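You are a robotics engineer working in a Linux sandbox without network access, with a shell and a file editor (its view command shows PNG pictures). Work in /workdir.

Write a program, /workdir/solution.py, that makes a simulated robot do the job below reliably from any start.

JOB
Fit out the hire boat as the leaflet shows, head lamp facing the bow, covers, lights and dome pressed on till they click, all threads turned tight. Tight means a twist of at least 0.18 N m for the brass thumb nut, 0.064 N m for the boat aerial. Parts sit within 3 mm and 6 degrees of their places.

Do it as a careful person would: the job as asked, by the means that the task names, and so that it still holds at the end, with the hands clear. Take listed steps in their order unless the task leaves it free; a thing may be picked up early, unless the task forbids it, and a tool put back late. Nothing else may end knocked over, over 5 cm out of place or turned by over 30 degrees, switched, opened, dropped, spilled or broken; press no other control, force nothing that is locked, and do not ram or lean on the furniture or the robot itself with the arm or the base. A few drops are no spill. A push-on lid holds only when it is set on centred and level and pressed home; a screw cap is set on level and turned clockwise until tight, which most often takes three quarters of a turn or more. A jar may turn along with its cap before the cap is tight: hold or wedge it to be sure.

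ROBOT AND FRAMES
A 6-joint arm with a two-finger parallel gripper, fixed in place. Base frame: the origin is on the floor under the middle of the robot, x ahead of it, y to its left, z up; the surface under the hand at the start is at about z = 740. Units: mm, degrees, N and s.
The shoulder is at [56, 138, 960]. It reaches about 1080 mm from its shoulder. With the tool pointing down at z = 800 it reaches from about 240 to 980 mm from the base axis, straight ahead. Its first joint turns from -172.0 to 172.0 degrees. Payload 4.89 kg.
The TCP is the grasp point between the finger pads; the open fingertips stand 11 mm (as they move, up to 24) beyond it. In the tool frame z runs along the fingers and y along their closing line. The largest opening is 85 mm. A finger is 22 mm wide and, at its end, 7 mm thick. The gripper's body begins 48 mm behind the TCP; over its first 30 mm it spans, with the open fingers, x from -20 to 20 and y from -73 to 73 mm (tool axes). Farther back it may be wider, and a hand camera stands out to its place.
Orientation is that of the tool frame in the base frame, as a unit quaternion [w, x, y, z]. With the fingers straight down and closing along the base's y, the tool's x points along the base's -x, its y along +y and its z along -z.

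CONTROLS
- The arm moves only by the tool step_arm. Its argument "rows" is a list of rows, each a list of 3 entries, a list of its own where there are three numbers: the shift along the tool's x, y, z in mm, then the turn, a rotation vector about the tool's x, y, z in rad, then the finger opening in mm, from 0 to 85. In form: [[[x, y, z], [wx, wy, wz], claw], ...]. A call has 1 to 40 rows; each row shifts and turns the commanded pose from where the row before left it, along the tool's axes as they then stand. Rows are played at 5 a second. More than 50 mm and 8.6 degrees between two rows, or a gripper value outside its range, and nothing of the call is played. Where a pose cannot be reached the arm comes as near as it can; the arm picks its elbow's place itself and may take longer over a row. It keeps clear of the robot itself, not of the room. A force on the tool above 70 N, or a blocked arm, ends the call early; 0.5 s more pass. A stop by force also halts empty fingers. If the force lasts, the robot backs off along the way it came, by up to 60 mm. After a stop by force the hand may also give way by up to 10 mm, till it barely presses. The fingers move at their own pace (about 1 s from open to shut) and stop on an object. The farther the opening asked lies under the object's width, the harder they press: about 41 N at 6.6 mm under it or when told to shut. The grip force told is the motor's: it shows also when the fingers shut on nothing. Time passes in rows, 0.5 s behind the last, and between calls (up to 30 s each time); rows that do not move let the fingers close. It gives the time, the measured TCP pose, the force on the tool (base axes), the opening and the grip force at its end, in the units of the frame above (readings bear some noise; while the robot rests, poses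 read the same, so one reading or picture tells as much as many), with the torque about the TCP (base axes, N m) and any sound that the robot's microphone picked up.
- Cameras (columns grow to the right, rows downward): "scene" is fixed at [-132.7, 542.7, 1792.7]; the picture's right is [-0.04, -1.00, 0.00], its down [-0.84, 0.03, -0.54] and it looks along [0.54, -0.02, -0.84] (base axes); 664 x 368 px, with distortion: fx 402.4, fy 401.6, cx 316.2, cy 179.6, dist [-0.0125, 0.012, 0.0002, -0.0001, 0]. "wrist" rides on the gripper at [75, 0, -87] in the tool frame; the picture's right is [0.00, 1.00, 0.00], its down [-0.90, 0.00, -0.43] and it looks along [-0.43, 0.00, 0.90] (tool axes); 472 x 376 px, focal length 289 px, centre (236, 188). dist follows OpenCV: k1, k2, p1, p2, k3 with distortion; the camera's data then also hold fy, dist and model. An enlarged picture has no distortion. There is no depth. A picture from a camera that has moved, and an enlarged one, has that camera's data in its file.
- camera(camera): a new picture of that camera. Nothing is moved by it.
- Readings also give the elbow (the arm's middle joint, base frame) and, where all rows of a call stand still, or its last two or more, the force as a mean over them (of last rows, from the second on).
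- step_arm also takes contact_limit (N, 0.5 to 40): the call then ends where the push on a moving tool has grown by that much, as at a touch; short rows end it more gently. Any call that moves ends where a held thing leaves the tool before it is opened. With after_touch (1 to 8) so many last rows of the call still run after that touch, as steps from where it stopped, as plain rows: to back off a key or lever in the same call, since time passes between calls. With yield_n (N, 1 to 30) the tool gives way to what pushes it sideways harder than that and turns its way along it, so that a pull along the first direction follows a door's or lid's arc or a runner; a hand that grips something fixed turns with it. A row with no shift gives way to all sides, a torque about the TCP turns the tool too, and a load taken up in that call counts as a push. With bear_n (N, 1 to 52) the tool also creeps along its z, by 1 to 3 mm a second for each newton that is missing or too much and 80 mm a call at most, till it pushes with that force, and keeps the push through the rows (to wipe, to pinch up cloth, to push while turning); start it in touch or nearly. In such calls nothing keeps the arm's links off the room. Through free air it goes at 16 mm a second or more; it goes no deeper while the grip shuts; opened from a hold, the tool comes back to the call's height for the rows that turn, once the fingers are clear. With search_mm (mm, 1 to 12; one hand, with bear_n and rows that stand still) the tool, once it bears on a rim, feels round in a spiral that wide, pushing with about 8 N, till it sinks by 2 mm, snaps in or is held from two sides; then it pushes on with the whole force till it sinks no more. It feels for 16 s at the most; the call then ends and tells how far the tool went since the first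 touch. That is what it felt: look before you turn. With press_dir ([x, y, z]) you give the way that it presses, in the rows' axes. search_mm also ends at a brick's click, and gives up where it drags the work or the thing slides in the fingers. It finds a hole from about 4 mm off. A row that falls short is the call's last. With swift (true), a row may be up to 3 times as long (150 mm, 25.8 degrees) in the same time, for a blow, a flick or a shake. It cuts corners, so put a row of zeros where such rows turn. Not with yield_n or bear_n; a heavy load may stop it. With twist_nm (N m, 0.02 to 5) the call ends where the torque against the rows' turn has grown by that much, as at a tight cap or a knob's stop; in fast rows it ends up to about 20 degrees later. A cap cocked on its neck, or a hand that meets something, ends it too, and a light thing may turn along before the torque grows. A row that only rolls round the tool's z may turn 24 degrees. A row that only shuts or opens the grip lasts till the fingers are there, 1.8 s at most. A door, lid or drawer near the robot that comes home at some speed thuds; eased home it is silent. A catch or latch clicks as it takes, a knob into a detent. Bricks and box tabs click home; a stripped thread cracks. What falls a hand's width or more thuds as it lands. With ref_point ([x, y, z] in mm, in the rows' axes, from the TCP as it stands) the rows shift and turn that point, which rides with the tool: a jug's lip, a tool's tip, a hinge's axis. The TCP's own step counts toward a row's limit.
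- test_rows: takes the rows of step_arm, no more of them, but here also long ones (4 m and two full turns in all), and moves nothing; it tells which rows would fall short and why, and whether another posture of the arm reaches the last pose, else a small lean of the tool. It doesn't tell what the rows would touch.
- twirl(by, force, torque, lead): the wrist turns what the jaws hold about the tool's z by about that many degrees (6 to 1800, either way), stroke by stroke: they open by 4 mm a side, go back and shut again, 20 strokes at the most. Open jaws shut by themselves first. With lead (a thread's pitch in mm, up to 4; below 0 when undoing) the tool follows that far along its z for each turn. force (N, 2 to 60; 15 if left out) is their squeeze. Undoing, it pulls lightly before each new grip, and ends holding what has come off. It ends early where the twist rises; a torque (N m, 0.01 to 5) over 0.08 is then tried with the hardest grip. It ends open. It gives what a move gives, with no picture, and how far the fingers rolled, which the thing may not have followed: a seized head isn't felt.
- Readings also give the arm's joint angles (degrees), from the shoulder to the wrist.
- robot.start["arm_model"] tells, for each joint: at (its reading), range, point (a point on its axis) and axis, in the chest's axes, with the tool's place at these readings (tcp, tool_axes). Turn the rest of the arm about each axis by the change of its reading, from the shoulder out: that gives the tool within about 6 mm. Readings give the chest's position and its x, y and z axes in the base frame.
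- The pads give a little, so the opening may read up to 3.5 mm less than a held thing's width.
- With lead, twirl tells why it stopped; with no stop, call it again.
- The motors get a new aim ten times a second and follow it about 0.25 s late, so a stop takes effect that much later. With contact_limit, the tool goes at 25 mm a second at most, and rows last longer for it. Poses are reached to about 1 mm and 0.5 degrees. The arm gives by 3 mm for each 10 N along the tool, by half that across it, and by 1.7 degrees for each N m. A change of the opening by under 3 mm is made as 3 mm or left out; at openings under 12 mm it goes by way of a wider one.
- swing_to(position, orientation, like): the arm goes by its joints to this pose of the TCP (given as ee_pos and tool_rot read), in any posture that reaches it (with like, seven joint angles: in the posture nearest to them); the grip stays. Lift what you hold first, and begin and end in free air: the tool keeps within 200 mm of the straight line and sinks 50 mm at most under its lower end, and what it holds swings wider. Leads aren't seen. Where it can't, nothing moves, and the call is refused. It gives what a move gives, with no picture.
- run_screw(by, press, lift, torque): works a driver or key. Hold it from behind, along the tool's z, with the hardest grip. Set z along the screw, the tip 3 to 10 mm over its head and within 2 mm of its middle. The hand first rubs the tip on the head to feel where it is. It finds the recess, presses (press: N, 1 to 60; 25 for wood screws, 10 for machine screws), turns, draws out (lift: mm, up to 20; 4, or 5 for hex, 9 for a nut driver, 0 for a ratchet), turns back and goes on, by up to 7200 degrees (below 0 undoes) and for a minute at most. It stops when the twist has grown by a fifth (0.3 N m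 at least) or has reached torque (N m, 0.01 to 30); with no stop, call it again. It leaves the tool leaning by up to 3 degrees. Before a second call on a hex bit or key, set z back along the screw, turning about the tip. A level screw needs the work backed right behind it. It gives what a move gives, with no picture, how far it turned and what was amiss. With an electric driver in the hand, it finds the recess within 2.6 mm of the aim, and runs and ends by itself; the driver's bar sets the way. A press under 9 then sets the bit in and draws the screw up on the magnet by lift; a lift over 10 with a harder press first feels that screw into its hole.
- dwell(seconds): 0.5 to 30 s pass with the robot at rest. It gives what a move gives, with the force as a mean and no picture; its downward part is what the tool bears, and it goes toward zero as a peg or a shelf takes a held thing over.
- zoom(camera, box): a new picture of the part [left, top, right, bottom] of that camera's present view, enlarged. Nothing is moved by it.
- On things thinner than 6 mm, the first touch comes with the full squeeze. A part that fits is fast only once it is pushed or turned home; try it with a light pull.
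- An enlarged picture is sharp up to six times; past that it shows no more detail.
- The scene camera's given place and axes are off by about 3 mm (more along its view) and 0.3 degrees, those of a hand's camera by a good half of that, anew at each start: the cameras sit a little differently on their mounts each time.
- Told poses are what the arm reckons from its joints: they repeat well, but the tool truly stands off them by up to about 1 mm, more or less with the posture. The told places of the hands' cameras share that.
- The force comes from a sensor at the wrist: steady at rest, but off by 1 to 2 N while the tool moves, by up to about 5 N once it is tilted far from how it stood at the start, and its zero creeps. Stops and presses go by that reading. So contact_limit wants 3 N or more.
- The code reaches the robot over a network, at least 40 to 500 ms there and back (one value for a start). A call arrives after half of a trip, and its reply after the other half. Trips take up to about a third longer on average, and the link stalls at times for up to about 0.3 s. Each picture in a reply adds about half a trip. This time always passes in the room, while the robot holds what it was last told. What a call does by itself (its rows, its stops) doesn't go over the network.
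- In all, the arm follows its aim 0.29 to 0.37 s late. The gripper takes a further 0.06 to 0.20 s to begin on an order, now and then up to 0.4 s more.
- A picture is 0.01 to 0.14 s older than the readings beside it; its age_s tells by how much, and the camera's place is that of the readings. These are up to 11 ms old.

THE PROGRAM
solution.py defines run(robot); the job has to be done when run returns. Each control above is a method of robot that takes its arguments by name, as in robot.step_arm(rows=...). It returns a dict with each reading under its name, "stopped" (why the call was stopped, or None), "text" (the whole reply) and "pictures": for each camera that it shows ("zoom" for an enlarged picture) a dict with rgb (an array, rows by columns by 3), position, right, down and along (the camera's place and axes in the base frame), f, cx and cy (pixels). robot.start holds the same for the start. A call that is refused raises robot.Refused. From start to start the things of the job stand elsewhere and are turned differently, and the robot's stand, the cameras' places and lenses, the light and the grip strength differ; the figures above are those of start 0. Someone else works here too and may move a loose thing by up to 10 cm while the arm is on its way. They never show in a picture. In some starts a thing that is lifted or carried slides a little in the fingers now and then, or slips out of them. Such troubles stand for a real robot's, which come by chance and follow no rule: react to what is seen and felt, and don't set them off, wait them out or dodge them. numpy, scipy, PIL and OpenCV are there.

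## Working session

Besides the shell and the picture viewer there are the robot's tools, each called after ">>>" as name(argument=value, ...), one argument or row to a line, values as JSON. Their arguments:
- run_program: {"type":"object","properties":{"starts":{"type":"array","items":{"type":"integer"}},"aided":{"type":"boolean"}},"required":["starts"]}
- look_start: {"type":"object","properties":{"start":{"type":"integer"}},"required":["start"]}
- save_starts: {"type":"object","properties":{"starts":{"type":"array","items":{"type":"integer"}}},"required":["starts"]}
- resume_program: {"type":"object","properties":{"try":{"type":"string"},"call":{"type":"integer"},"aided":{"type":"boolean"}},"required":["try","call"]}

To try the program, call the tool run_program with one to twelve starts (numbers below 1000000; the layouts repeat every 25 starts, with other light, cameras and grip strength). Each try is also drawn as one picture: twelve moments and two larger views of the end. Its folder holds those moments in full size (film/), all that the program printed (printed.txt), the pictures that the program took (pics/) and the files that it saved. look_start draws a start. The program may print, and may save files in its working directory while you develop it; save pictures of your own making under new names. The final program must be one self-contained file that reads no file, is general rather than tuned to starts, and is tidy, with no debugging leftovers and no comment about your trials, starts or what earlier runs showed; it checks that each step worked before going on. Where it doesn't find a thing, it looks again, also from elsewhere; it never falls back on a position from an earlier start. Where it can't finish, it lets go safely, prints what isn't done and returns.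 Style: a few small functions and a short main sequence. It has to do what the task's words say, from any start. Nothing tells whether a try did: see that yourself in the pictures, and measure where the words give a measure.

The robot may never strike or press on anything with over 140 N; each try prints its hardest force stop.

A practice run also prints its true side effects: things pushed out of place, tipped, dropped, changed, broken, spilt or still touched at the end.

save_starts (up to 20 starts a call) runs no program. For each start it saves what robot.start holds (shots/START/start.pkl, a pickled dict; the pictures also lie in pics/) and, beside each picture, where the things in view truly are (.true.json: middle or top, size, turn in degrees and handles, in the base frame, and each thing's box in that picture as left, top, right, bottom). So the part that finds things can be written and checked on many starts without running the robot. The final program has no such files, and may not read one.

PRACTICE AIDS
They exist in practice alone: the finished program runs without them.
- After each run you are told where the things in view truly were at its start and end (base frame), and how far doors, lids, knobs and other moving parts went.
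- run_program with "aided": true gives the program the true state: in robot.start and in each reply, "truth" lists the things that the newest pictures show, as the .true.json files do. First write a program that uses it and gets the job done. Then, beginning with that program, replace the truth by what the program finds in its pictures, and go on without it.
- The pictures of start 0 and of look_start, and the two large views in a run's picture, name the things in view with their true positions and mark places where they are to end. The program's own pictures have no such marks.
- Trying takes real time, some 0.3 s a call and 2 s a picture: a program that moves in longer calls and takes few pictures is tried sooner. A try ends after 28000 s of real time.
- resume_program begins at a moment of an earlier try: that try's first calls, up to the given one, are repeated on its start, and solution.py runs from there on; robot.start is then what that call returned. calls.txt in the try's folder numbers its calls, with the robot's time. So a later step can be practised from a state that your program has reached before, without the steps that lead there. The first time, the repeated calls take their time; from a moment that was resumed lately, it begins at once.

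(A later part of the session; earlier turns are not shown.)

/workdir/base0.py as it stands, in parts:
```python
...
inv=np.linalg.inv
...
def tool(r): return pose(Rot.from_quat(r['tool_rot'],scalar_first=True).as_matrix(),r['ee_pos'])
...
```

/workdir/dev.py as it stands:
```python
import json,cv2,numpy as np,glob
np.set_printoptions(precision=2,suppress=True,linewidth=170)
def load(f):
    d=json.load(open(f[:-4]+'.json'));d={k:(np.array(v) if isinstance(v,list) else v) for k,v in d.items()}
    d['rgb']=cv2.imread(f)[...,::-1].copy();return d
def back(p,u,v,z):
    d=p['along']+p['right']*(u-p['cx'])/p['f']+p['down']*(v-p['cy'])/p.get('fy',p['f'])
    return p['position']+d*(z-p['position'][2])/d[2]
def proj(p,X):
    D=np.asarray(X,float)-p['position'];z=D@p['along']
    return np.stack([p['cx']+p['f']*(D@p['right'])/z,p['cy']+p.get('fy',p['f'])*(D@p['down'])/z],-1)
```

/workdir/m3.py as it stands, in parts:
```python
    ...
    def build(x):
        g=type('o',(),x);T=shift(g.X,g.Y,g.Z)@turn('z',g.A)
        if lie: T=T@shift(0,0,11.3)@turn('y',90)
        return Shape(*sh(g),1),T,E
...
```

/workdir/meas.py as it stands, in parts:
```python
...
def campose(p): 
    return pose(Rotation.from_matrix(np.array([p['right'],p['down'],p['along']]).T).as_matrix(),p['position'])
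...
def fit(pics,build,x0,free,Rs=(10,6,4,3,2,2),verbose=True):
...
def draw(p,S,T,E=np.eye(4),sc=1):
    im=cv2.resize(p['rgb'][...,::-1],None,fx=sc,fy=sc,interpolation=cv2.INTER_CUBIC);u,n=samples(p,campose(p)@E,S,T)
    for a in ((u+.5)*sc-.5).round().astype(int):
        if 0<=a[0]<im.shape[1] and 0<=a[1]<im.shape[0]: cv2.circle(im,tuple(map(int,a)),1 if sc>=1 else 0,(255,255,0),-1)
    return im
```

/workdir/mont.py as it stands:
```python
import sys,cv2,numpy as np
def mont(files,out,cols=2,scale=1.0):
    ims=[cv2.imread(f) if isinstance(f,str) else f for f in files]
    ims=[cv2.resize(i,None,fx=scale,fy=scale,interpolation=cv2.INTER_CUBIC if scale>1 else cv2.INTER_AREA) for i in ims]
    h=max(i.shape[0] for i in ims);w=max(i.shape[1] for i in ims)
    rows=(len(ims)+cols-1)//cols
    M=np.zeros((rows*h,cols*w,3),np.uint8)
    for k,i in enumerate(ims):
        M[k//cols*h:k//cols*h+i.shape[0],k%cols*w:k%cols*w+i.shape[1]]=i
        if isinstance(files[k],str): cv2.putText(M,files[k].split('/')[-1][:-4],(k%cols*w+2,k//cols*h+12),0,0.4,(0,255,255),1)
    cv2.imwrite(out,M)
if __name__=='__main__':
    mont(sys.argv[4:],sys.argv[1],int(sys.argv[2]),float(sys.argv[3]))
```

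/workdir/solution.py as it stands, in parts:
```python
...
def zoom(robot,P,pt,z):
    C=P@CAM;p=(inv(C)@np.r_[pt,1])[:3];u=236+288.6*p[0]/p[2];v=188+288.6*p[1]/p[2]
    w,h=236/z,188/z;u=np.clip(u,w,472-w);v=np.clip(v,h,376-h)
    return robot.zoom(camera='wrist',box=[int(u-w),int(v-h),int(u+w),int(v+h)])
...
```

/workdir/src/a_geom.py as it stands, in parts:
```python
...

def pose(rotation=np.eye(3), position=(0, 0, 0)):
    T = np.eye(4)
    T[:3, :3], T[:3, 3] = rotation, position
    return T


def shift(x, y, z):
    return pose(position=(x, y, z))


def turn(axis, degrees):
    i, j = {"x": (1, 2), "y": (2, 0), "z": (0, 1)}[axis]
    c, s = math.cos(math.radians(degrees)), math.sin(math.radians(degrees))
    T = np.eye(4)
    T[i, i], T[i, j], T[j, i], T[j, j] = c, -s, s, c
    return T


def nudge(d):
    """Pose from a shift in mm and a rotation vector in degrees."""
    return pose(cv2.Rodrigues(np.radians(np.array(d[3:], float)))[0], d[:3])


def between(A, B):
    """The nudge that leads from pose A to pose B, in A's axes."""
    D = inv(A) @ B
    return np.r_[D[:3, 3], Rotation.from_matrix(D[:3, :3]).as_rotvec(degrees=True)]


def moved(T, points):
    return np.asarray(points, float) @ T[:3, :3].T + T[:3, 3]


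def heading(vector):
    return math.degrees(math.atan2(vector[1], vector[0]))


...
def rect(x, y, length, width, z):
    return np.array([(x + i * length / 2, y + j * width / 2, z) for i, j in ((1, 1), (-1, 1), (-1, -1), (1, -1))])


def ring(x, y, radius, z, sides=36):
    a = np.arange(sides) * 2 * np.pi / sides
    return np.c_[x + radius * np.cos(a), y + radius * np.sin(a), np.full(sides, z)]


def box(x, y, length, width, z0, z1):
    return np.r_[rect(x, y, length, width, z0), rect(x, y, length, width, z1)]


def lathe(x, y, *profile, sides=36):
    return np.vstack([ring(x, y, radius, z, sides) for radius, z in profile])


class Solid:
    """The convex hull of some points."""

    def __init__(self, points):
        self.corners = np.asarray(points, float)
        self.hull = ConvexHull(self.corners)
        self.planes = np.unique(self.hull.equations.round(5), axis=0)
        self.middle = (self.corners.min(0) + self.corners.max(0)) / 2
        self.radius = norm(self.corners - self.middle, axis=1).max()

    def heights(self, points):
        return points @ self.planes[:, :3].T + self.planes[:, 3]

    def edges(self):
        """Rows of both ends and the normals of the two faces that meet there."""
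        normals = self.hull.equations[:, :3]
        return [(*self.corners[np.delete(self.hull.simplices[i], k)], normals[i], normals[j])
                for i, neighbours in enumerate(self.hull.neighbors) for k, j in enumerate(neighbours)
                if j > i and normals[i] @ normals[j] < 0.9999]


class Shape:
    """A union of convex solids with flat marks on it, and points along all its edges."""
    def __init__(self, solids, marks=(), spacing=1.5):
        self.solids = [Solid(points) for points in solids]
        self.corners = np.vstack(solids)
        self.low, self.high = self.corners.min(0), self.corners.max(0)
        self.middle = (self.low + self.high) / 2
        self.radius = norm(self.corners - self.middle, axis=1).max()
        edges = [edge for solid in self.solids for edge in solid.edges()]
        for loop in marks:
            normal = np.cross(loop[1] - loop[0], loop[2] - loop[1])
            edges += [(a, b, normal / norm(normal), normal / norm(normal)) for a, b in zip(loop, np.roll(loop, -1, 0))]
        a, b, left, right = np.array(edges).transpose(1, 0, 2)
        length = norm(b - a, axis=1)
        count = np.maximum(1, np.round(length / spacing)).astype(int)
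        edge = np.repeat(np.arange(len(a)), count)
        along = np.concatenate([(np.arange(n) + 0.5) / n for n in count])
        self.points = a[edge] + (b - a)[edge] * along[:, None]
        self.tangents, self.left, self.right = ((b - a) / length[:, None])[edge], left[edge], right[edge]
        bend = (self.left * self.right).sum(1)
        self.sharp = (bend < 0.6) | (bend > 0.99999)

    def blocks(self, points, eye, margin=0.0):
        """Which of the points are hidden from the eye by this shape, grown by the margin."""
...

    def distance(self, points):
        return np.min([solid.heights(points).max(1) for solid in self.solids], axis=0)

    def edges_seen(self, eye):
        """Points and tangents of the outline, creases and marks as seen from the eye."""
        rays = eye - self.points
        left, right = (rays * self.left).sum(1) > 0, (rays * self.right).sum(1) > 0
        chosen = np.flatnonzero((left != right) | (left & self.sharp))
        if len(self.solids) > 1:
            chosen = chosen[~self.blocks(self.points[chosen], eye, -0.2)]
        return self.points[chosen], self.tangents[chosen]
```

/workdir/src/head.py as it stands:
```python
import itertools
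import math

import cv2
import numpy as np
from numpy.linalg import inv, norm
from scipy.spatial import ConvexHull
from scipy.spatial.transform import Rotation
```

```bash
cd /workdir; python3 - <<'E'
exec(open('src/head.py').read()+open('src/a_geom.py').read())
import json
np.set_printoptions(precision=0,suppress=True,linewidth=170)
for s in range(12):
    t=json.load(open(f'shots/{s}/pics/000_scene.true.json'))['things'];h=t[0]
    H=shift(*h['centre'])@turn('z',h['yaw'])
    if H[:2,1]@H[:2,3]<0: H=H@turn('z',180)
    p=moved(inv(H),[x['centre'] for x in t[1:]])
    print(s,p.min(0)[:2],p.max(0)[:2],moved(inv(H),[60,0,0])[:2])
E
cat > src/b_models.py <<'E'
# ---------------------------------------------------------------- the kit

DECK = 85.0
BOW = [(115 + 110 * math.cos(a), 105 * math.sin(a)) for a in np.radians(np.linspace(-90, 90, 12))]
OUTLINE = np.array([(x, y, 0) for x, y in [(-225, -105), *BOW, (-225, 105)]])


def peg(x, y, radius, z0, z1, chamfer):
    return lathe(x, y, (radius, z0), (radius, z1 - chamfer), (radius - chamfer, z1), sides=24)


def prism(outline, z0, z1):
    return np.r_[outline + (0, 0, z0), outline + (0, 0, z1)]


FITTINGS = [*(peg(x, 0, 3, -1, 90, 1.2) for x in (55, -115)),
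            *(peg(-177, y, 20.2, -1, 9, 1.2) for y in (-67, 67)),
            *(peg(90, y, 4.6, -1, 11, 1.3) for y in (-72, 72)),
            np.r_[box(178, 0, 11.8, 11.8, -1, 10.2), rect(178, 0, 8.8, 8.8, 11.7)],
            peg(-207, 0, 3, -1, 14, 1.2)]
HULL_TOP = Shape([prism(OUTLINE, -0.3, 0), *FITTINGS],
                 [*(rect(-30, y, 128.4, 48.4, 0) for y in (-69, 69)),
                  *(rect(x, 0, 71.2, 37.2, 0) for x in (8, -68)),
                  rect(-147, 0, 37.2, 27.2, 0), rect(83, 0, 27.2, 37.2, 0),
                  *(ring(90, y, 16, 0) for y in (-72, 72))], spacing=2.5)
HULL = Shape([prism(OUTLINE, -20, 0), prism(OUTLINE * 1.03, -40, -12), prism(OUTLINE * (1, 0.95, 1), -DECK, -30),
              box(-230, 0, 30, 180, -DECK, -35), *FITTINGS], spacing=4)
LEAFLET_FACE = moved(shift(0, 0, 5) @ turn("x", 60), rect(0, 153, 426, 306, 0))
LEAFLET = Shape([np.r_[LEAFLET_FACE, rect(0, 100, 426, 204, 0)]], spacing=4)
E
cat > src/c_hand.py <<'E'
# ---------------------------------------------------------------- the robot's body

DOWN = turn("y", 180)
CAMERA = shift(75.1, 0, -87.9) @ turn("y", -25.47) @ turn("z", 90)
JOINT_RANGE = np.array([(-168, 168), (-90, 108), (10, 145), (-62, 268), (-165, 165), (-173, 173)])
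FOREARM = Shape([lathe(0, 7, (58, -58), (58, 58), (42, 392), sides=10),
                 moved(shift(0, 0, 392) @ turn("x", -90), lathe(0, 0, (44, -45), (44, 180), sides=10))], spacing=10)
WRIST = Shape([moved(turn("y", 90), lathe(0, 0, (44, -58), (44, 145), sides=10))], spacing=10)


def fingertip(opening):
    """How far the fingertips stand beyond the TCP."""
    return math.sqrt(57.5 ** 2 - (opening / 2 - 5.5) ** 2) - 33


@functools.lru_cache(None)
def hand(opening):
    """The gripper and its camera in the tool frame, at an opening in whole mm."""
    tip, gap = fingertip(opening), opening / 2
    elbow = 64 + 0.13 * opening
    finger = np.r_[rect(0, gap + 3.7, 22, 7.4, tip), box(0, gap + 7.5, 22, 15, tip - 38, tip - 11)]
    links = np.r_[rect(0, gap + 9, 24, 18, tip - 38), box(0, gap + 16, 40, 32, tip - 60, tip - 47),
                  box(0, elbow / 2 + 5, 40, elbow - 10, -100, -70)]
    return Shape([finger, finger * (1, -1, 1), links, links * (1, -1, 1), box(0, 0, 40, 84, -105, -48),
                  lathe(0, 0, (40, -300), (40, -100), (28, -75), sides=10), box(-42, 0, 26, 32, -125, -78),
                  np.r_[moved(CAMERA, box(0, 0, 30, 28, -28, -1)), box(38, 0, 2, 20, -122, -108)]], spacing=5)


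def arm_frames(q):
    """Poses of forearm, wrist and tool at the joint angles."""
    forearm = shift(60, 0, 960) @ turn("z", q[0]) @ turn("y", q[1]) @ shift(0, 0, 425) @ turn("y", q[2])
    wrist = forearm @ shift(0, 134, 392) @ turn("y", -q[3])
    return forearm, wrist, wrist @ shift(100, 0, 0) @ turn("x", 90 - q[4]) @ DOWN @ shift(0, 0, 242) @ turn("z", q[5])


def joints_for(tool, slack=0):
    """Elbow-up joint angles for a tool pose, or None where it is out of reach."""
    centre = tool[:3, 3] - 242 * tool[:3, 2] - (60, 0, 960)
    if norm(centre[:2]) < 200:
        return None
    base = heading(centre) - math.degrees(math.asin(134 / norm(centre[:2])))
    (x, _, z), axis = moved(turn("z", -base), [centre, tool[:3, 2]])
    pitch = math.atan2(-axis[0], -axis[2])
    x, z = x - 100 * math.cos(pitch), z + 100 * math.sin(pitch)
    cosine = (x * x + z * z - 425 ** 2 - 392 ** 2) / (2 * 425 * 392)
    if abs(cosine) > 1:
        return None
    elbow = math.acos(cosine)
    shoulder = math.atan2(x, z) - math.atan2(392 * math.sin(elbow), 425 + 392 * cosine)
    q = np.r_[base, np.degrees([shoulder, elbow, shoulder + elbow - pitch, math.acos(np.clip(axis[1], -1, 1))]), 0]
    q[5] = heading(arm_frames(q)[2][:3, :3].T @ tool[:3, 0])
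    return q if np.all((q > JOINT_RANGE[:, 0] - slack) & (q < JOINT_RANGE[:, 1] + slack)) else None
E
sed -i 's/^import itertools/import functools\nimport itertools/' src/head.py
cat > t1.py <<'E'
from meas import *
exec(open('src/head.py').read()+open('src/b_models.py').read()+open('src/c_hand.py').read())
from mont import mont
import base0
print(between(CAMERA,base0.CAM))
q=np.array([30,20,80,120,70,-100]);print(joints_for(arm_frames(q)[2]))
ims=[]
s=load('runs/006_start0/pics/108_zoom.png')
C=pose(np.array([s['along'],-s['right'],-s['down']]).T,(330,560,1150))
for n,az,W in (('108',0,85),('114',90,85),('126',150,30)):
    p=load(f'runs/006_start0/pics/{n}_zoom.png');T=C@DOWN@turn('z',-az)
    x=fit([p],lambda x:(hand(W),T,nudge([x['a'],x['b'],0,0,0,0])),dict(a=0,b=0),['a','b'],(10,6,4))
    ims.append(draw(p,hand(W),T,nudge([x['a'],x['b'],0,0,0,0]),2)[60:640,400:900])
for n,W in (('133',85),('138',36)):
    p=load(f'runs/006_start0/pics/{n}_wrist.png');E=nudge([-0.82,1.56,1.14,0.23,0.18,0.04])
    h=Shape([s.corners for s in hand(W).solids[:2]])
    ims.append(draw(p,h,campose(p)@inv(CAMERA),E,2)[250:,:500])
mont(ims,'tmp/a.png',5,.8)
E
python3 t1.py
```

```text
0 [-544. -209.] [453. 219.] [ -57. -653.]
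1 [-522. -193.] [508. 209.] [-127. -642.]
2 [-504. -214.] [552. 176.] [   8. -681.]
3 [-435. -218.] [545. 247.] [ -87. -710.]
4 [-530. -184.] [512.  83.] [-191. -597.]
5 [-463. -206.] [539. 199.] [-202. -660.]
6 [-526. -179.] [547. 259.] [ -75. -536.]
7 [-500. -228.] [548. 258.] [  18. -684.]
8 [-559. -251.] [437. 136.] [-174. -742.]
9 [-501. -185.] [540. 205.] [ -41. -692.]
10 [-541. -208.] [522. 218.] [-182. -702.]
11 [-508. -223.] [533. 256.] [ -52. -660.]
[ 0.  0.  0. -0. -0.  0.]
[  30.   20.   80.  120.   70. -100.]
n 297 med 1.5 a=-0.31 b=0.63
n 355 med 1.29 a=-0.29 b=0.40
n 329 med 1.35 a=-1.43 b=1.56
```

View /workdir/tmp/a.png

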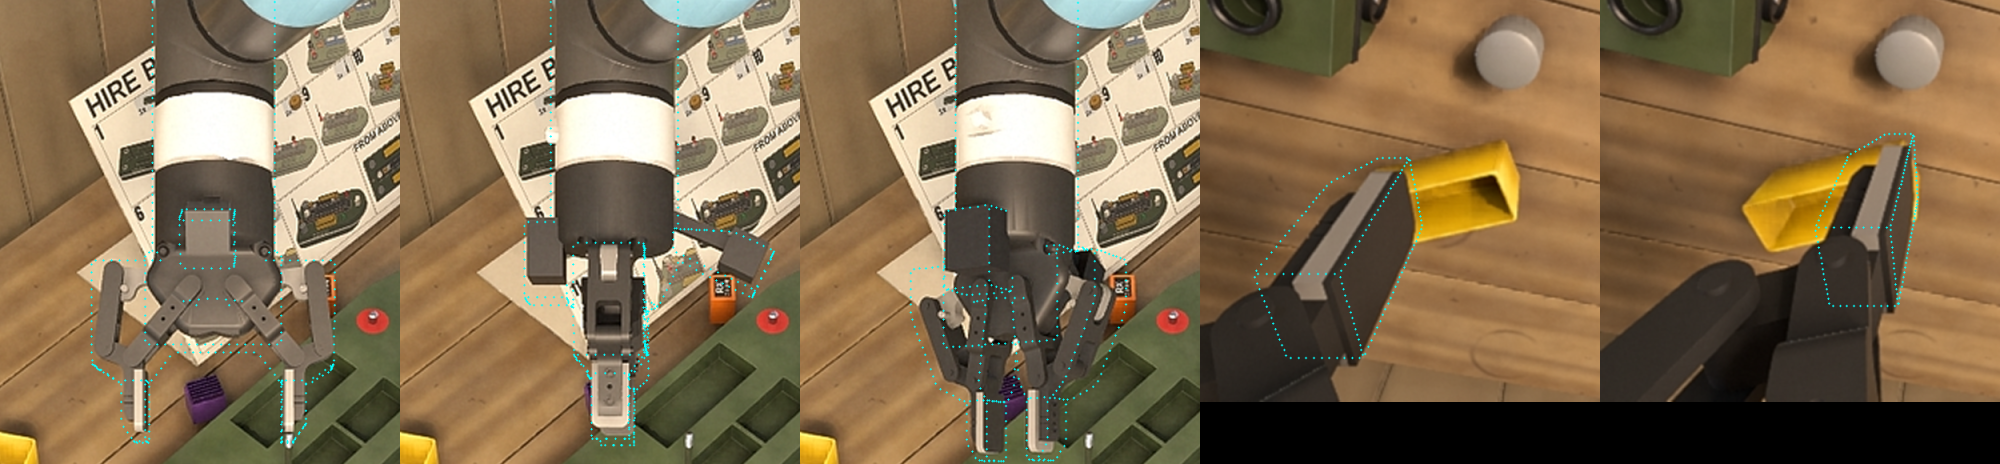

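```bash
cd /workdir; python3 - <<'E'
s=open('src/a_geom.py').read()
s=s.replace('''        self.middle = (self.corners.min(0) + self.corners.max(0)) / 2
        self.radius = norm(self.corners - self.middle, axis=1).max()

    def heights''','''        self.low, self.high = self.corners.min(0), self.corners.max(0)
        self.middle = (self.low + self.high) / 2
        self.radius = norm(self.corners - self.middle, axis=1).max()

    def heights''')
s=s.replace('''> 0.99999)
''','''> 0.99999)
        self.sparse = self.points[np.unique(np.round(self.points / 3), axis=0, return_index=True)[1]]
''')
a=s.index('    def distance(self');b=s.index('    def edges_seen')
s=s[:a]+'''    def distance(self, points):
        """How near the nearest of the points comes (FAR at the most, below 0 inside)."""
        points, nearest = within(points, self.low - FAR, self.high + FAR), FAR
        for solid in self.solids if len(points) else ():
            near = within(points, solid.low - FAR, solid.high + FAR)
            if len(near):
                nearest = min(nearest, solid.heights(near).max(1).min())
        return nearest

'''+s[b:]
s=s.replace('''class Solid:''','''def within(points, low, high):
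    return points[((points > low) & (points < high)).all(1)]


class Solid:''')
s=s.replace('''
def pose(rot''','''
FAR = 25.0


def pose(rot''',1)
s+='''

def gap(a, A, b, B):
    """The clearance between shape a at pose A and shape b at pose B."""
    if norm(moved(A, a.middle) - moved(B, b.middle)) > a.radius + b.radius + FAR:
        return FAR
    D = inv(B) @ A
    return min(b.distance(moved(D, a.sparse)), a.distance(moved(inv(D), b.sparse)))
'''
open('src/a_geom.py','w').write(s)
E
cat > src/d_see.py <<'E'
# ---------------------------------------------------------------- pictures

class View:
    """One picture, the camera's pose, and the bodies on the robot that may hide things in it."""

    def __init__(self, picture, correction=np.eye(4), screens=()):
        axes = np.array([picture[k] for k in ("right", "down", "along")]).T
        self.told = pose(Rotation.from_matrix(axes).as_matrix(), picture["position"])
        self.tool, self.camera = self.told @ inv(CAMERA), self.told @ correction
        self.eye = self.camera[:3, 3]
        self.focal, self.centre = picture["f"], np.array([picture["cx"], picture["cy"]]) - 0.5
        self.rgb = np.asarray(picture["rgb"], np.float32)
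        self.size = np.array(self.rgb.shape[1::-1])
        self.smooth = cv2.GaussianBlur(np.sqrt(self.rgb + 10) * 20, (0, 0), 0.9)
        self.screens = [(shape, self.tool @ T) for shape, T in screens]

    def project(self, points):
        local = (np.asarray(points, float) - self.eye) @ self.camera[:3, :3]
        return local[..., :2] / np.maximum(local[..., 2:], 1) * self.focal + self.centre

    def on_plane(self, pixels, z):
        pixels = np.asarray(pixels, float)
        rays = np.concatenate([(pixels - self.centre) / self.focal, np.ones_like(pixels[..., :1])], -1) @ self.camera[:3, :3].T
        return self.eye + rays * (z - self.eye[2]) / np.minimum(rays[..., 2:], -1e-3)

    def shows(self, points, others):
        """Which of the points lie in the picture with nothing known in front of them."""
        pixels = self.project(points)
        seen = ((pixels > 3) & (pixels < self.size - 4)).all(1)
        for shape, T in [*self.screens, *others]:
            if seen.any():
                back = inv(T)
                seen[seen] = ~shape.blocks(moved(back, points[seen]), moved(back, self.eye), 0.7)
        return seen

    def edges(self, shape, T, others, most=500):
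        """The shape's visible edge points, their pixels, the normals there and the mm per pixel."""
        points, tangents = shape.edges_seen(moved(inv(T), self.eye))
        seen = np.flatnonzero(self.shows(moved(T, points), others))
        seen = seen[::len(seen) // most + 1]
        points, tangents = points[seen], tangents[seen]
        pixels = self.project(moved(T, points))
        along = self.project(moved(T, points + 0.1 * tangents)) - pixels
        normals = along[:, ::-1] * (-1, 1) / (norm(along, axis=1)[:, None] + 1e-9)
        return points, pixels, normals, (moved(T, points) - self.eye) @ self.camera[:3, 2] / self.focal

    def steps(self, pixels, normals, reach):
        """Offsets along the normals, and how clear a step in colour lies at each (0 to 1)."""
        offsets = np.arange(-math.ceil(reach) - 1.5, math.ceil(reach) + 1.6, 0.5)
        grid = (pixels[:, None] + normals[:, None] * offsets[:, None]).astype(np.float32)
        profile = cv2.remap(self.smooth, grid[..., 0], grid[..., 1], cv2.INTER_CUBIC, borderMode=cv2.BORDER_REPLICATE)
        slope = ((profile[:, 4:] - profile[:, :-4]) ** 2).sum(2)
        peaks = slope[:, 1:-1] * ((slope[:, 1:-1] >= slope[:, 2:]) & (slope[:, 1:-1] > slope[:, :-2]))
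        return offsets[3:-3], peaks / (peaks + 120)


def fit(shape, views, place, spread, reaches, others=()):
    """The parameters x with which place(x, view) lays the shape's edges on the pictures' edges.

    spread gives each parameter's uncertainty beforehand, reaches the search widths in mm.
    """
    x, prior = np.zeros(len(spread)), np.diag(1 / np.square(spread))
    for reach in reaches:
        found = []
        for view in views:
            points, pixels, normals, scale = view.edges(shape, place(x, view), others)
            if len(points) >= 8:
                slopes = [((view.project(moved(place(x + d, view), points)) - pixels) * normals).sum(1) / 0.01
                          for d in np.eye(len(x)) * 0.01]
                span = np.clip(reach / np.median(scale), 2.5, 45)
                found.append((np.array(slopes).T, span, *view.steps(pixels, normals, span)))
        step = np.zeros(len(x))
        for share in (0.55, 0.4, 0.3, 0.22) if found else ():
            stiffness, pull = prior.copy(), -prior @ x
            for slopes, span, offsets, strength in found:
                width = max(span * share, 0.7)
                votes = strength * np.exp(-0.5 * ((offsets - (slopes @ step)[:, None]) / width) ** 2)
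                weight = min(1, 80 / len(votes)) / width ** 2 / (votes.sum(1) + 0.3)
                stiffness += slopes.T @ (slopes * (weight * votes.sum(1))[:, None])
                pull += slopes.T @ (weight * (votes @ offsets))
            step = np.linalg.solve(stiffness, pull)
        x += step
    return x


def support(shape, T, view, others=()):
    """The share of the shape's visible edges that the picture bears out, and their number."""
    _, pixels, normals, scale = view.edges(shape, T, others)
    if len(pixels) < 8:
        return 0.0, 0
    offsets, strength = view.steps(pixels, normals, max(1.2, 0.6 / np.median(scale)) + 0.5)
    return (strength * (abs(offsets) <= np.maximum(1.2, 0.6 / scale)[:, None])).max(1).mean(), len(pixels)
E
cat > src/e_arm.py <<'E'
# ---------------------------------------------------------------- moving

class Trouble(Exception):
    """A step did not work out; it may be tried again."""


class Arm:
    """The robot's calls, with its latest readings."""

    def __init__(self, robot):
        self.robot, self.opening, self.correction = robot, 85, np.eye(4)
        self.held = self.in_hand = None
        self.note(robot.start)

    def note(self, reply):
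        self.tool = pose(Rotation.from_quat(reply["tool_rot"], scalar_first=True).as_matrix(), reply["ee_pos"])
        self.joints = np.delete(reply["joint angles"], 2)
        self.width, self.force, self.reply = reply["gripper_width"], np.array(reply["contact_force"]), reply
        return reply

    def load(self):
        return [(self.held.shape, self.in_hand)] if self.held else []

    def follow(self, poses, **options):
        """Go through the poses; returns why the arm was stopped, or None."""
        rows, last = [], self.tool
        for target in poses:
            d = between(last, target)
            count = max(1, math.ceil(max(norm(d[:3]) / 48, norm(d[3:]) / 8.4)))
            for k in range(count):
                step = between(nudge(d * k / count), nudge(d * (k + 1) / count))
                rows.append([step[:3].tolist(), np.radians(step[3:]).tolist(), float(self.opening)])
            last = target
        for k in range(0, len(rows), 40):
            if self.note(self.robot.step_arm(rows=rows[k:k + 40], **options))["stopped"]:
                return self.reply["stopped"]
        return None

    def grip(self, opening):
        self.opening = float(np.clip(opening, 0, 85))
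        self.follow([self.tool] * 2)

    def look(self, at=None, size=0):
        """A wrist picture, enlarged around a ball of that radius at that point if one is given."""
        self.note(self.robot.dwell(seconds=0.5))
        screens = [(hand(round(self.width)), np.eye(4))]
        if at is not None:
            lens = self.robot.start["pictures"]["wrist"]
            full = np.array(np.shape(lens["rgb"])[1::-1])
            local = moved(inv(self.tool @ CAMERA @ self.correction), at)
            half = full / 2 * np.clip(size * lens["f"] / max(local[2], 1) / (full.min() / 2), 1 / 6, 1)
            if half[0] < 0.4 * full[0]:
                centre = np.clip(local[:2] / local[2] * lens["f"] + (lens["cx"], lens["cy"]), half, full - half)
                reply = self.robot.zoom(camera="wrist", box=np.r_[centre - half, centre + half].round().astype(int).tolist())
                return View(reply["pictures"]["zoom"], self.correction, screens)
        return View(self.robot.camera(camera="wrist")["pictures"]["wrist"], self.correction, screens)


def clearance(world, q, opening, load=(), ignore=()):
    """How far arm, hand and load stay from the bench and all known things at the joint angles."""
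    forearm, wrist, tool = arm_frames(q)
    bodies = [(hand(round(opening)), tool), (WRIST, wrist), (FOREARM, forearm)]
    nearest = min(moved(T, shape.corners)[:, 2].min() for shape, T in bodies) - world.bench
    bodies += [(shape, tool @ T) for shape, T in load]
    return min([nearest, FAR] + [gap(*body, *thing) for body in bodies for thing in world.bodies(ignore)])


def joint_path(stops):
    """Joint angles from stop to stop, each a row's length or less from the one before."""
    path = []
    for a, b in zip(stops, stops[1:]):
        tools = [arm_frames(a + (b - a) * s)[2] for s in np.linspace(0, 1, 9)]
        steps = [between(A, B) for A, B in zip(tools, tools[1:])]
        count = math.ceil(8 * max(max(norm(d[:3]) / 45, norm(d[3:]) / 8) for d in steps) - 0.01)
        path += [a + (b - a) * (k + 1) / count for k in range(count)]
    return path


def raised(q, bodies, height):
    """Joint angles with the bodies on the tool lifted above the height, drawn in as far as reach needs."""
    tool = arm_frames(q)[2]
    rise = height - min(moved(tool @ T, shape.corners)[:, 2].min() for shape, T in bodies)
    if rise <= 0:
        return q
    inward = np.array([60, 0]) - tool[:2, 3]
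    options = (joints_for(shift(*inward * share, rise) @ tool, 3) for share in np.arange(0, 0.5, 0.02))
    return next((option for option in options if option is not None), q)


def route(arm, world, goal):
    """Joint angles of a free way to the goal that passes over the things on the bench, or None."""
    start, load = arm.joints, arm.load()
    bodies = [(hand(round(arm.width)), np.eye(4)), *load]
    needed = min(12, *(clearance(world, q, arm.width, load) - 2 for q in (start, goal)))
    near = norm(arm_frames(goal)[2][:3, 3] - arm.tool[:3, 3]) < 70
    for height in (0,) * bool(near) + (185, 260, 340):
        path = joint_path([start, *(raised(q, bodies, world.bench + height) for q in (start, goal)), goal])
        checks = path + [(a + b) / 2 for a, b in zip([start] + path, path)]
        if all(clearance(world, q, arm.width, load) > needed for q in checks):
            return path
    return None


def travel(arm, world, tool):
    goal = joints_for(tool, 2)
    path = None if goal is None else route(arm, world, goal)
    if path is None:
        raise Trouble("no free way")
    if arm.follow([arm_frames(q)[2] for q in path]):
        raise Trouble("stopped on the way")


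def go_look(arm, world, target, distance, lean=0, ignore=()):
    """Bring the camera to see the target from about that distance and lean from the vertical."""
    options = []
    for tilt, bearing, scale in itertools.product((0, 12, 24, 36, 48), range(0, 360, 20), (1, 0.8)):
        camera = shift(*target) @ turn("z", bearing) @ turn("x", 180 + tilt) @ shift(0, 0, -distance * scale) @ turn("x", -8)
        tool = camera @ inv(CAMERA)
        q = joints_for(tool)
        if q is not None:
            options.append((abs(tilt - lean) + 0.06 * abs(q - arm.joints).max() + 60 * (1 - scale), q, tool, camera[:3, 3]))
    for _, q, tool, eye in sorted(options, key=lambda option: option[0]):
        hidden = any(shape.blocks(moved(inv(T), [target]), moved(inv(T), eye))[0] for shape, T in world.bodies(ignore))
        if not hidden and tool[2, 3] > world.bench + 190 and clearance(world, q, arm.width, arm.load()) > 20 and route(arm, world, q):
            return travel(arm, world, tool)
    raise Trouble("no place to look from")
E
cat > build.sh <<'E'
#!/bin/bash
# build.sh extra...: solution.py from the sources plus extra files
cd /workdir; python3 - "$@" <<'P'
import sys,glob
fs=sorted(glob.glob('src/[a-z]_*.py'))+sys.argv[1:]
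open('solution.py','w').write(open('src/head.py').read()+'\n\n'.join(open(f).read() for f in fs))
P
python3 -c "import ast;ast.parse(open('/workdir/solution.py').read())"
E
chmod +x build.sh
cat > e4.py <<'E'
import pickle,time
class World:
    bench=740
    def __init__(s): s.b=[]
    def bodies(s,ignore=()): return s.b
def run(robot):
    arm=Arm(robot);world=World()
    h=robot.start['truth'][0];H=shift(*h['centre'][:2],825)@turn('z',h['yaw'])
    B=H@turn('z',180*(H[:2,1]@H[:2,3]<0))
    world.b=[(HULL,H),(LEAFLET,B@shift(190,200,-85))]
    out=[]
    q=joints_for(shift(*H[:2,3],1010)@turn('z',heading(H[:2,3]))@DOWN)
    if q is None: q=joints_for(shift(*H[:2,3]*.9,1010)@turn('z',heading(H[:2,3]))@DOWN)
    for r in (0,-120,120):
        q[5]=r;travel(arm,world,arm_frames(q)[2]);out.append(('cal',arm.look()))
    for u,v in ((0,-150),(400,-130),(400,130),(0,170),(-400,130),(-400,-130)):
        t=time.time();go_look(arm,world,moved(B,(u,v,-75)),480);out.append(('survey',arm.look()))
        v=out[-1][1];print(np.round(v.camera[:3,2],2),arm.joints.round(),round(time.time()-t,1),end=';')
    pickle.dump([(k,dict(right=v.told[:3,0],down=v.told[:3,1],along=v.told[:3,2],position=v.told[:3,3],f=v.focal,cx=v.centre[0]+.5,cy=v.centre[1]+.5,rgb=v.rgb.astype(np.uint8))) for k,v in out],open('views.pkl','wb'))
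E
./build.sh e4.py
```

```text
(no output)
```

>>> run_program(
  starts=[1,3],
  aided=true,
)

```text
start 1: the program ran to its end; ended at 52 s after 27 calls; force stops 0; side effects: none; picture: runs/007_start1/film.png
truly, at the start (base frame, mm): hire boat hull middle [591.0, 383.0, 827.0], turned -43.0 degrees; boat power pack middle [773.0, 84.0, 763.0], turned 77.0 degrees; boat power pack middle [869.0, -64.0, 763.0], turned 166.0 degrees; radio receiver middle [1059.0, 233.0, 760.0], turned 101.0 degrees; speed controller middle [841.0, 168.0, 760.0], turned 150.0 degrees; drive motor middle [545.0, 638.0, 764.0], turned 161.0 degrees; drive motor middle [164.0, 690.0, 764.0], turned 28.0 degrees; bait hopper middle [374.0, 596.0, 767.0], turned -135.0 degrees; bait hopper middle [416.0, 812.0, 767.0], turned 148.0 degrees; boat cowl middle [373.0, 368.0, 761.0], turned -43.0 degrees; boat handle middle [551.0, 156.0, 761.0], turned -17.0 degrees; motor cover middle [111.0, 612.0, 760.0], turned -10.0 degrees; motor cover middle [216.0, 595.0, 760.0], turned 125.0 degrees; brass thumb nut middle [925.0, 240.0, 748.0], turned 123.0 degrees; brass thumb nut middle [877.0, 127.0, 748.0], turned 134.0 degrees; red side light middle [767.0, 463.0, 751.0], turned -57.0 degrees
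truly, at the end (base frame, mm): hire boat hull middle [591.0, 383.0, 827.0], turned -43.0 degrees; boat power pack middle [773.0, 84.0, 763.0], turned 77.0 degrees; boat power pack middle [869.0, -64.0, 763.0], turned 166.0 degrees; radio receiver middle [1059.0, 233.0, 760.0], turned 101.0 degrees; speed controller middle [841.0, 168.0, 760.0], turned 150.0 degrees; drive motor middle [545.0, 638.0, 764.0], turned 161.0 degrees; drive motor middle [164.0, 690.0, 764.0], turned 28.0 degrees; bait hopper middle [374.0, 596.0, 767.0], turned -135.0 degrees; bait hopper middle [416.0, 812.0, 767.0], turned 148.0 degrees; boat cowl middle [373.0, 368.0, 761.0], turned -43.0 degrees; boat handle middle [551.0, 156.0, 761.0], turned -17.0 degrees; motor cover middle [111.0, 612.0, 760.0], turned -10.0 degrees; motor cover middle [216.0, 595.0, 760.0], turned 125.0 degrees; brass thumb nut middle [925.0, 240.0, 748.0], turned 123.0 degrees; brass thumb nut middle [877.0, 127.0, 748.0], turned 134.0 degrees; red side light middle [767.0, 463.0, 751.0], turned -57.0 degrees
[ 0.   -0.14 -0.99] [  3.  -8. 102.  96.  72.  93.] 4.5;[-0.09 -0.11 -0.99] [-18.  22.  70.  99.  74. 113.] 4.8;[-0.12 -0.08 -0.99] [  1.  54.  19.  88.  82. 152.] 5.2;[-0.05 -0.12 -0.99] [ 22.  32.  56. 100.  77. 134.] 5.0;[ 0.05 -0.14 -0.99] [ 50.  34.  52.  95.  75. 121.] 4.7;[ 0.09 -0.11 -0.99] [ 50.   2.  93.  98.  73. 100.] 5.0;

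start 3: the program ran to its end; ended at 41 s after 27 calls; force stops 0; side effects: none; picture: runs/007_start3/film.png
truly, at the start (base frame, mm): hire boat hull middle [631.0, 431.0, 827.0], turned -46.0 degrees; boat power pack middle [845.0, 205.0, 763.0], turned 61.0 degrees; boat power pack middle [1119.0, 145.0, 763.0], turned -92.0 degrees; radio receiver middle [936.0, 240.0, 760.0], turned 152.0 degrees; speed controller middle [720.0, 99.0, 760.0], turned 52.0 degrees; drive motor middle [438.0, 416.0, 764.0], turned -106.0 degrees; drive motor middle [291.0, 707.0, 764.0], turned -99.0 degrees; bait hopper middle [413.0, 653.0, 767.0], turned -23.0 degrees; bait hopper middle [575.0, 844.0, 767.0], turned -3.0 degrees; boat cowl middle [399.0, 357.0, 761.0], turned -46.0 degrees; boat handle middle [611.0, 200.0, 761.0], turned 161.0 degrees; motor cover middle [500.0, 703.0, 760.0], turned 82.0 degrees; motor cover middle [310.0, 602.0, 760.0], turned 12.0 degrees; brass thumb nut middle [830.0, 36.0, 748.0], turned -108.0 degrees; brass thumb nut middle [888.0, 276.0, 748.0], turned -62.0 degrees; red side light middle [519.0, 336.0, 751.0], turned -12.0 degrees
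truly, at the end (base frame, mm): hire boat hull middle [631.0, 431.0, 827.0], turned -46.0 degrees; boat power pack middle [845.0, 205.0, 763.0], turned 61.0 degrees; boat power pack middle [1119.0, 145.0, 763.0], turned -92.0 degrees; radio receiver middle [936.0, 240.0, 760.0], turned 152.0 degrees; speed controller middle [720.0, 99.0, 760.0], turned 52.0 degrees; drive motor middle [438.0, 416.0, 764.0], turned -106.0 degrees; drive motor middle [291.0, 707.0, 764.0], turned -99.0 degrees; bait hopper middle [413.0, 653.0, 767.0], turned -23.0 degrees; bait hopper middle [575.0, 844.0, 767.0], turned -3.0 degrees; boat cowl middle [399.0, 357.0, 761.0], turned -46.0 degrees; boat handle middle [611.0, 200.0, 761.0], turned 161.0 degrees; motor cover middle [500.0, 703.0, 760.0], turned 82.0 degrees; motor cover middle [310.0, 602.0, 760.0], turned 12.0 degrees; brass thumb nut middle [830.0, 36.0, 748.0], turned -108.0 degrees; brass thumb nut middle [888.0, 276.0, 748.0], turned -62.0 degrees; red side light middle [519.0, 336.0, 751.0], turned -12.0 degrees
[ 0.   -0.13 -0.99] [ 9. -0. 96. 99. 72. 99.] 3.3;[-0.09 -0.11 -0.99] [-14.  25.  66.  98.  74. 117.] 4.0;[ 0.05  0.05 -1.  ] [ -6.  43.  45. 106.  66. 128.] 2.9;[ 0.   -0.14 -0.99] [ 22.  51.  21.  79.  74. 113.] 4.9;[ 0.05 -0.13 -0.99] [ 49.  52.  21.  82.  75. 120.] 3.8;[ 0.12 -0.07 -0.99] [50. 19. 71. 87. 73. 79.] 3.5;
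```

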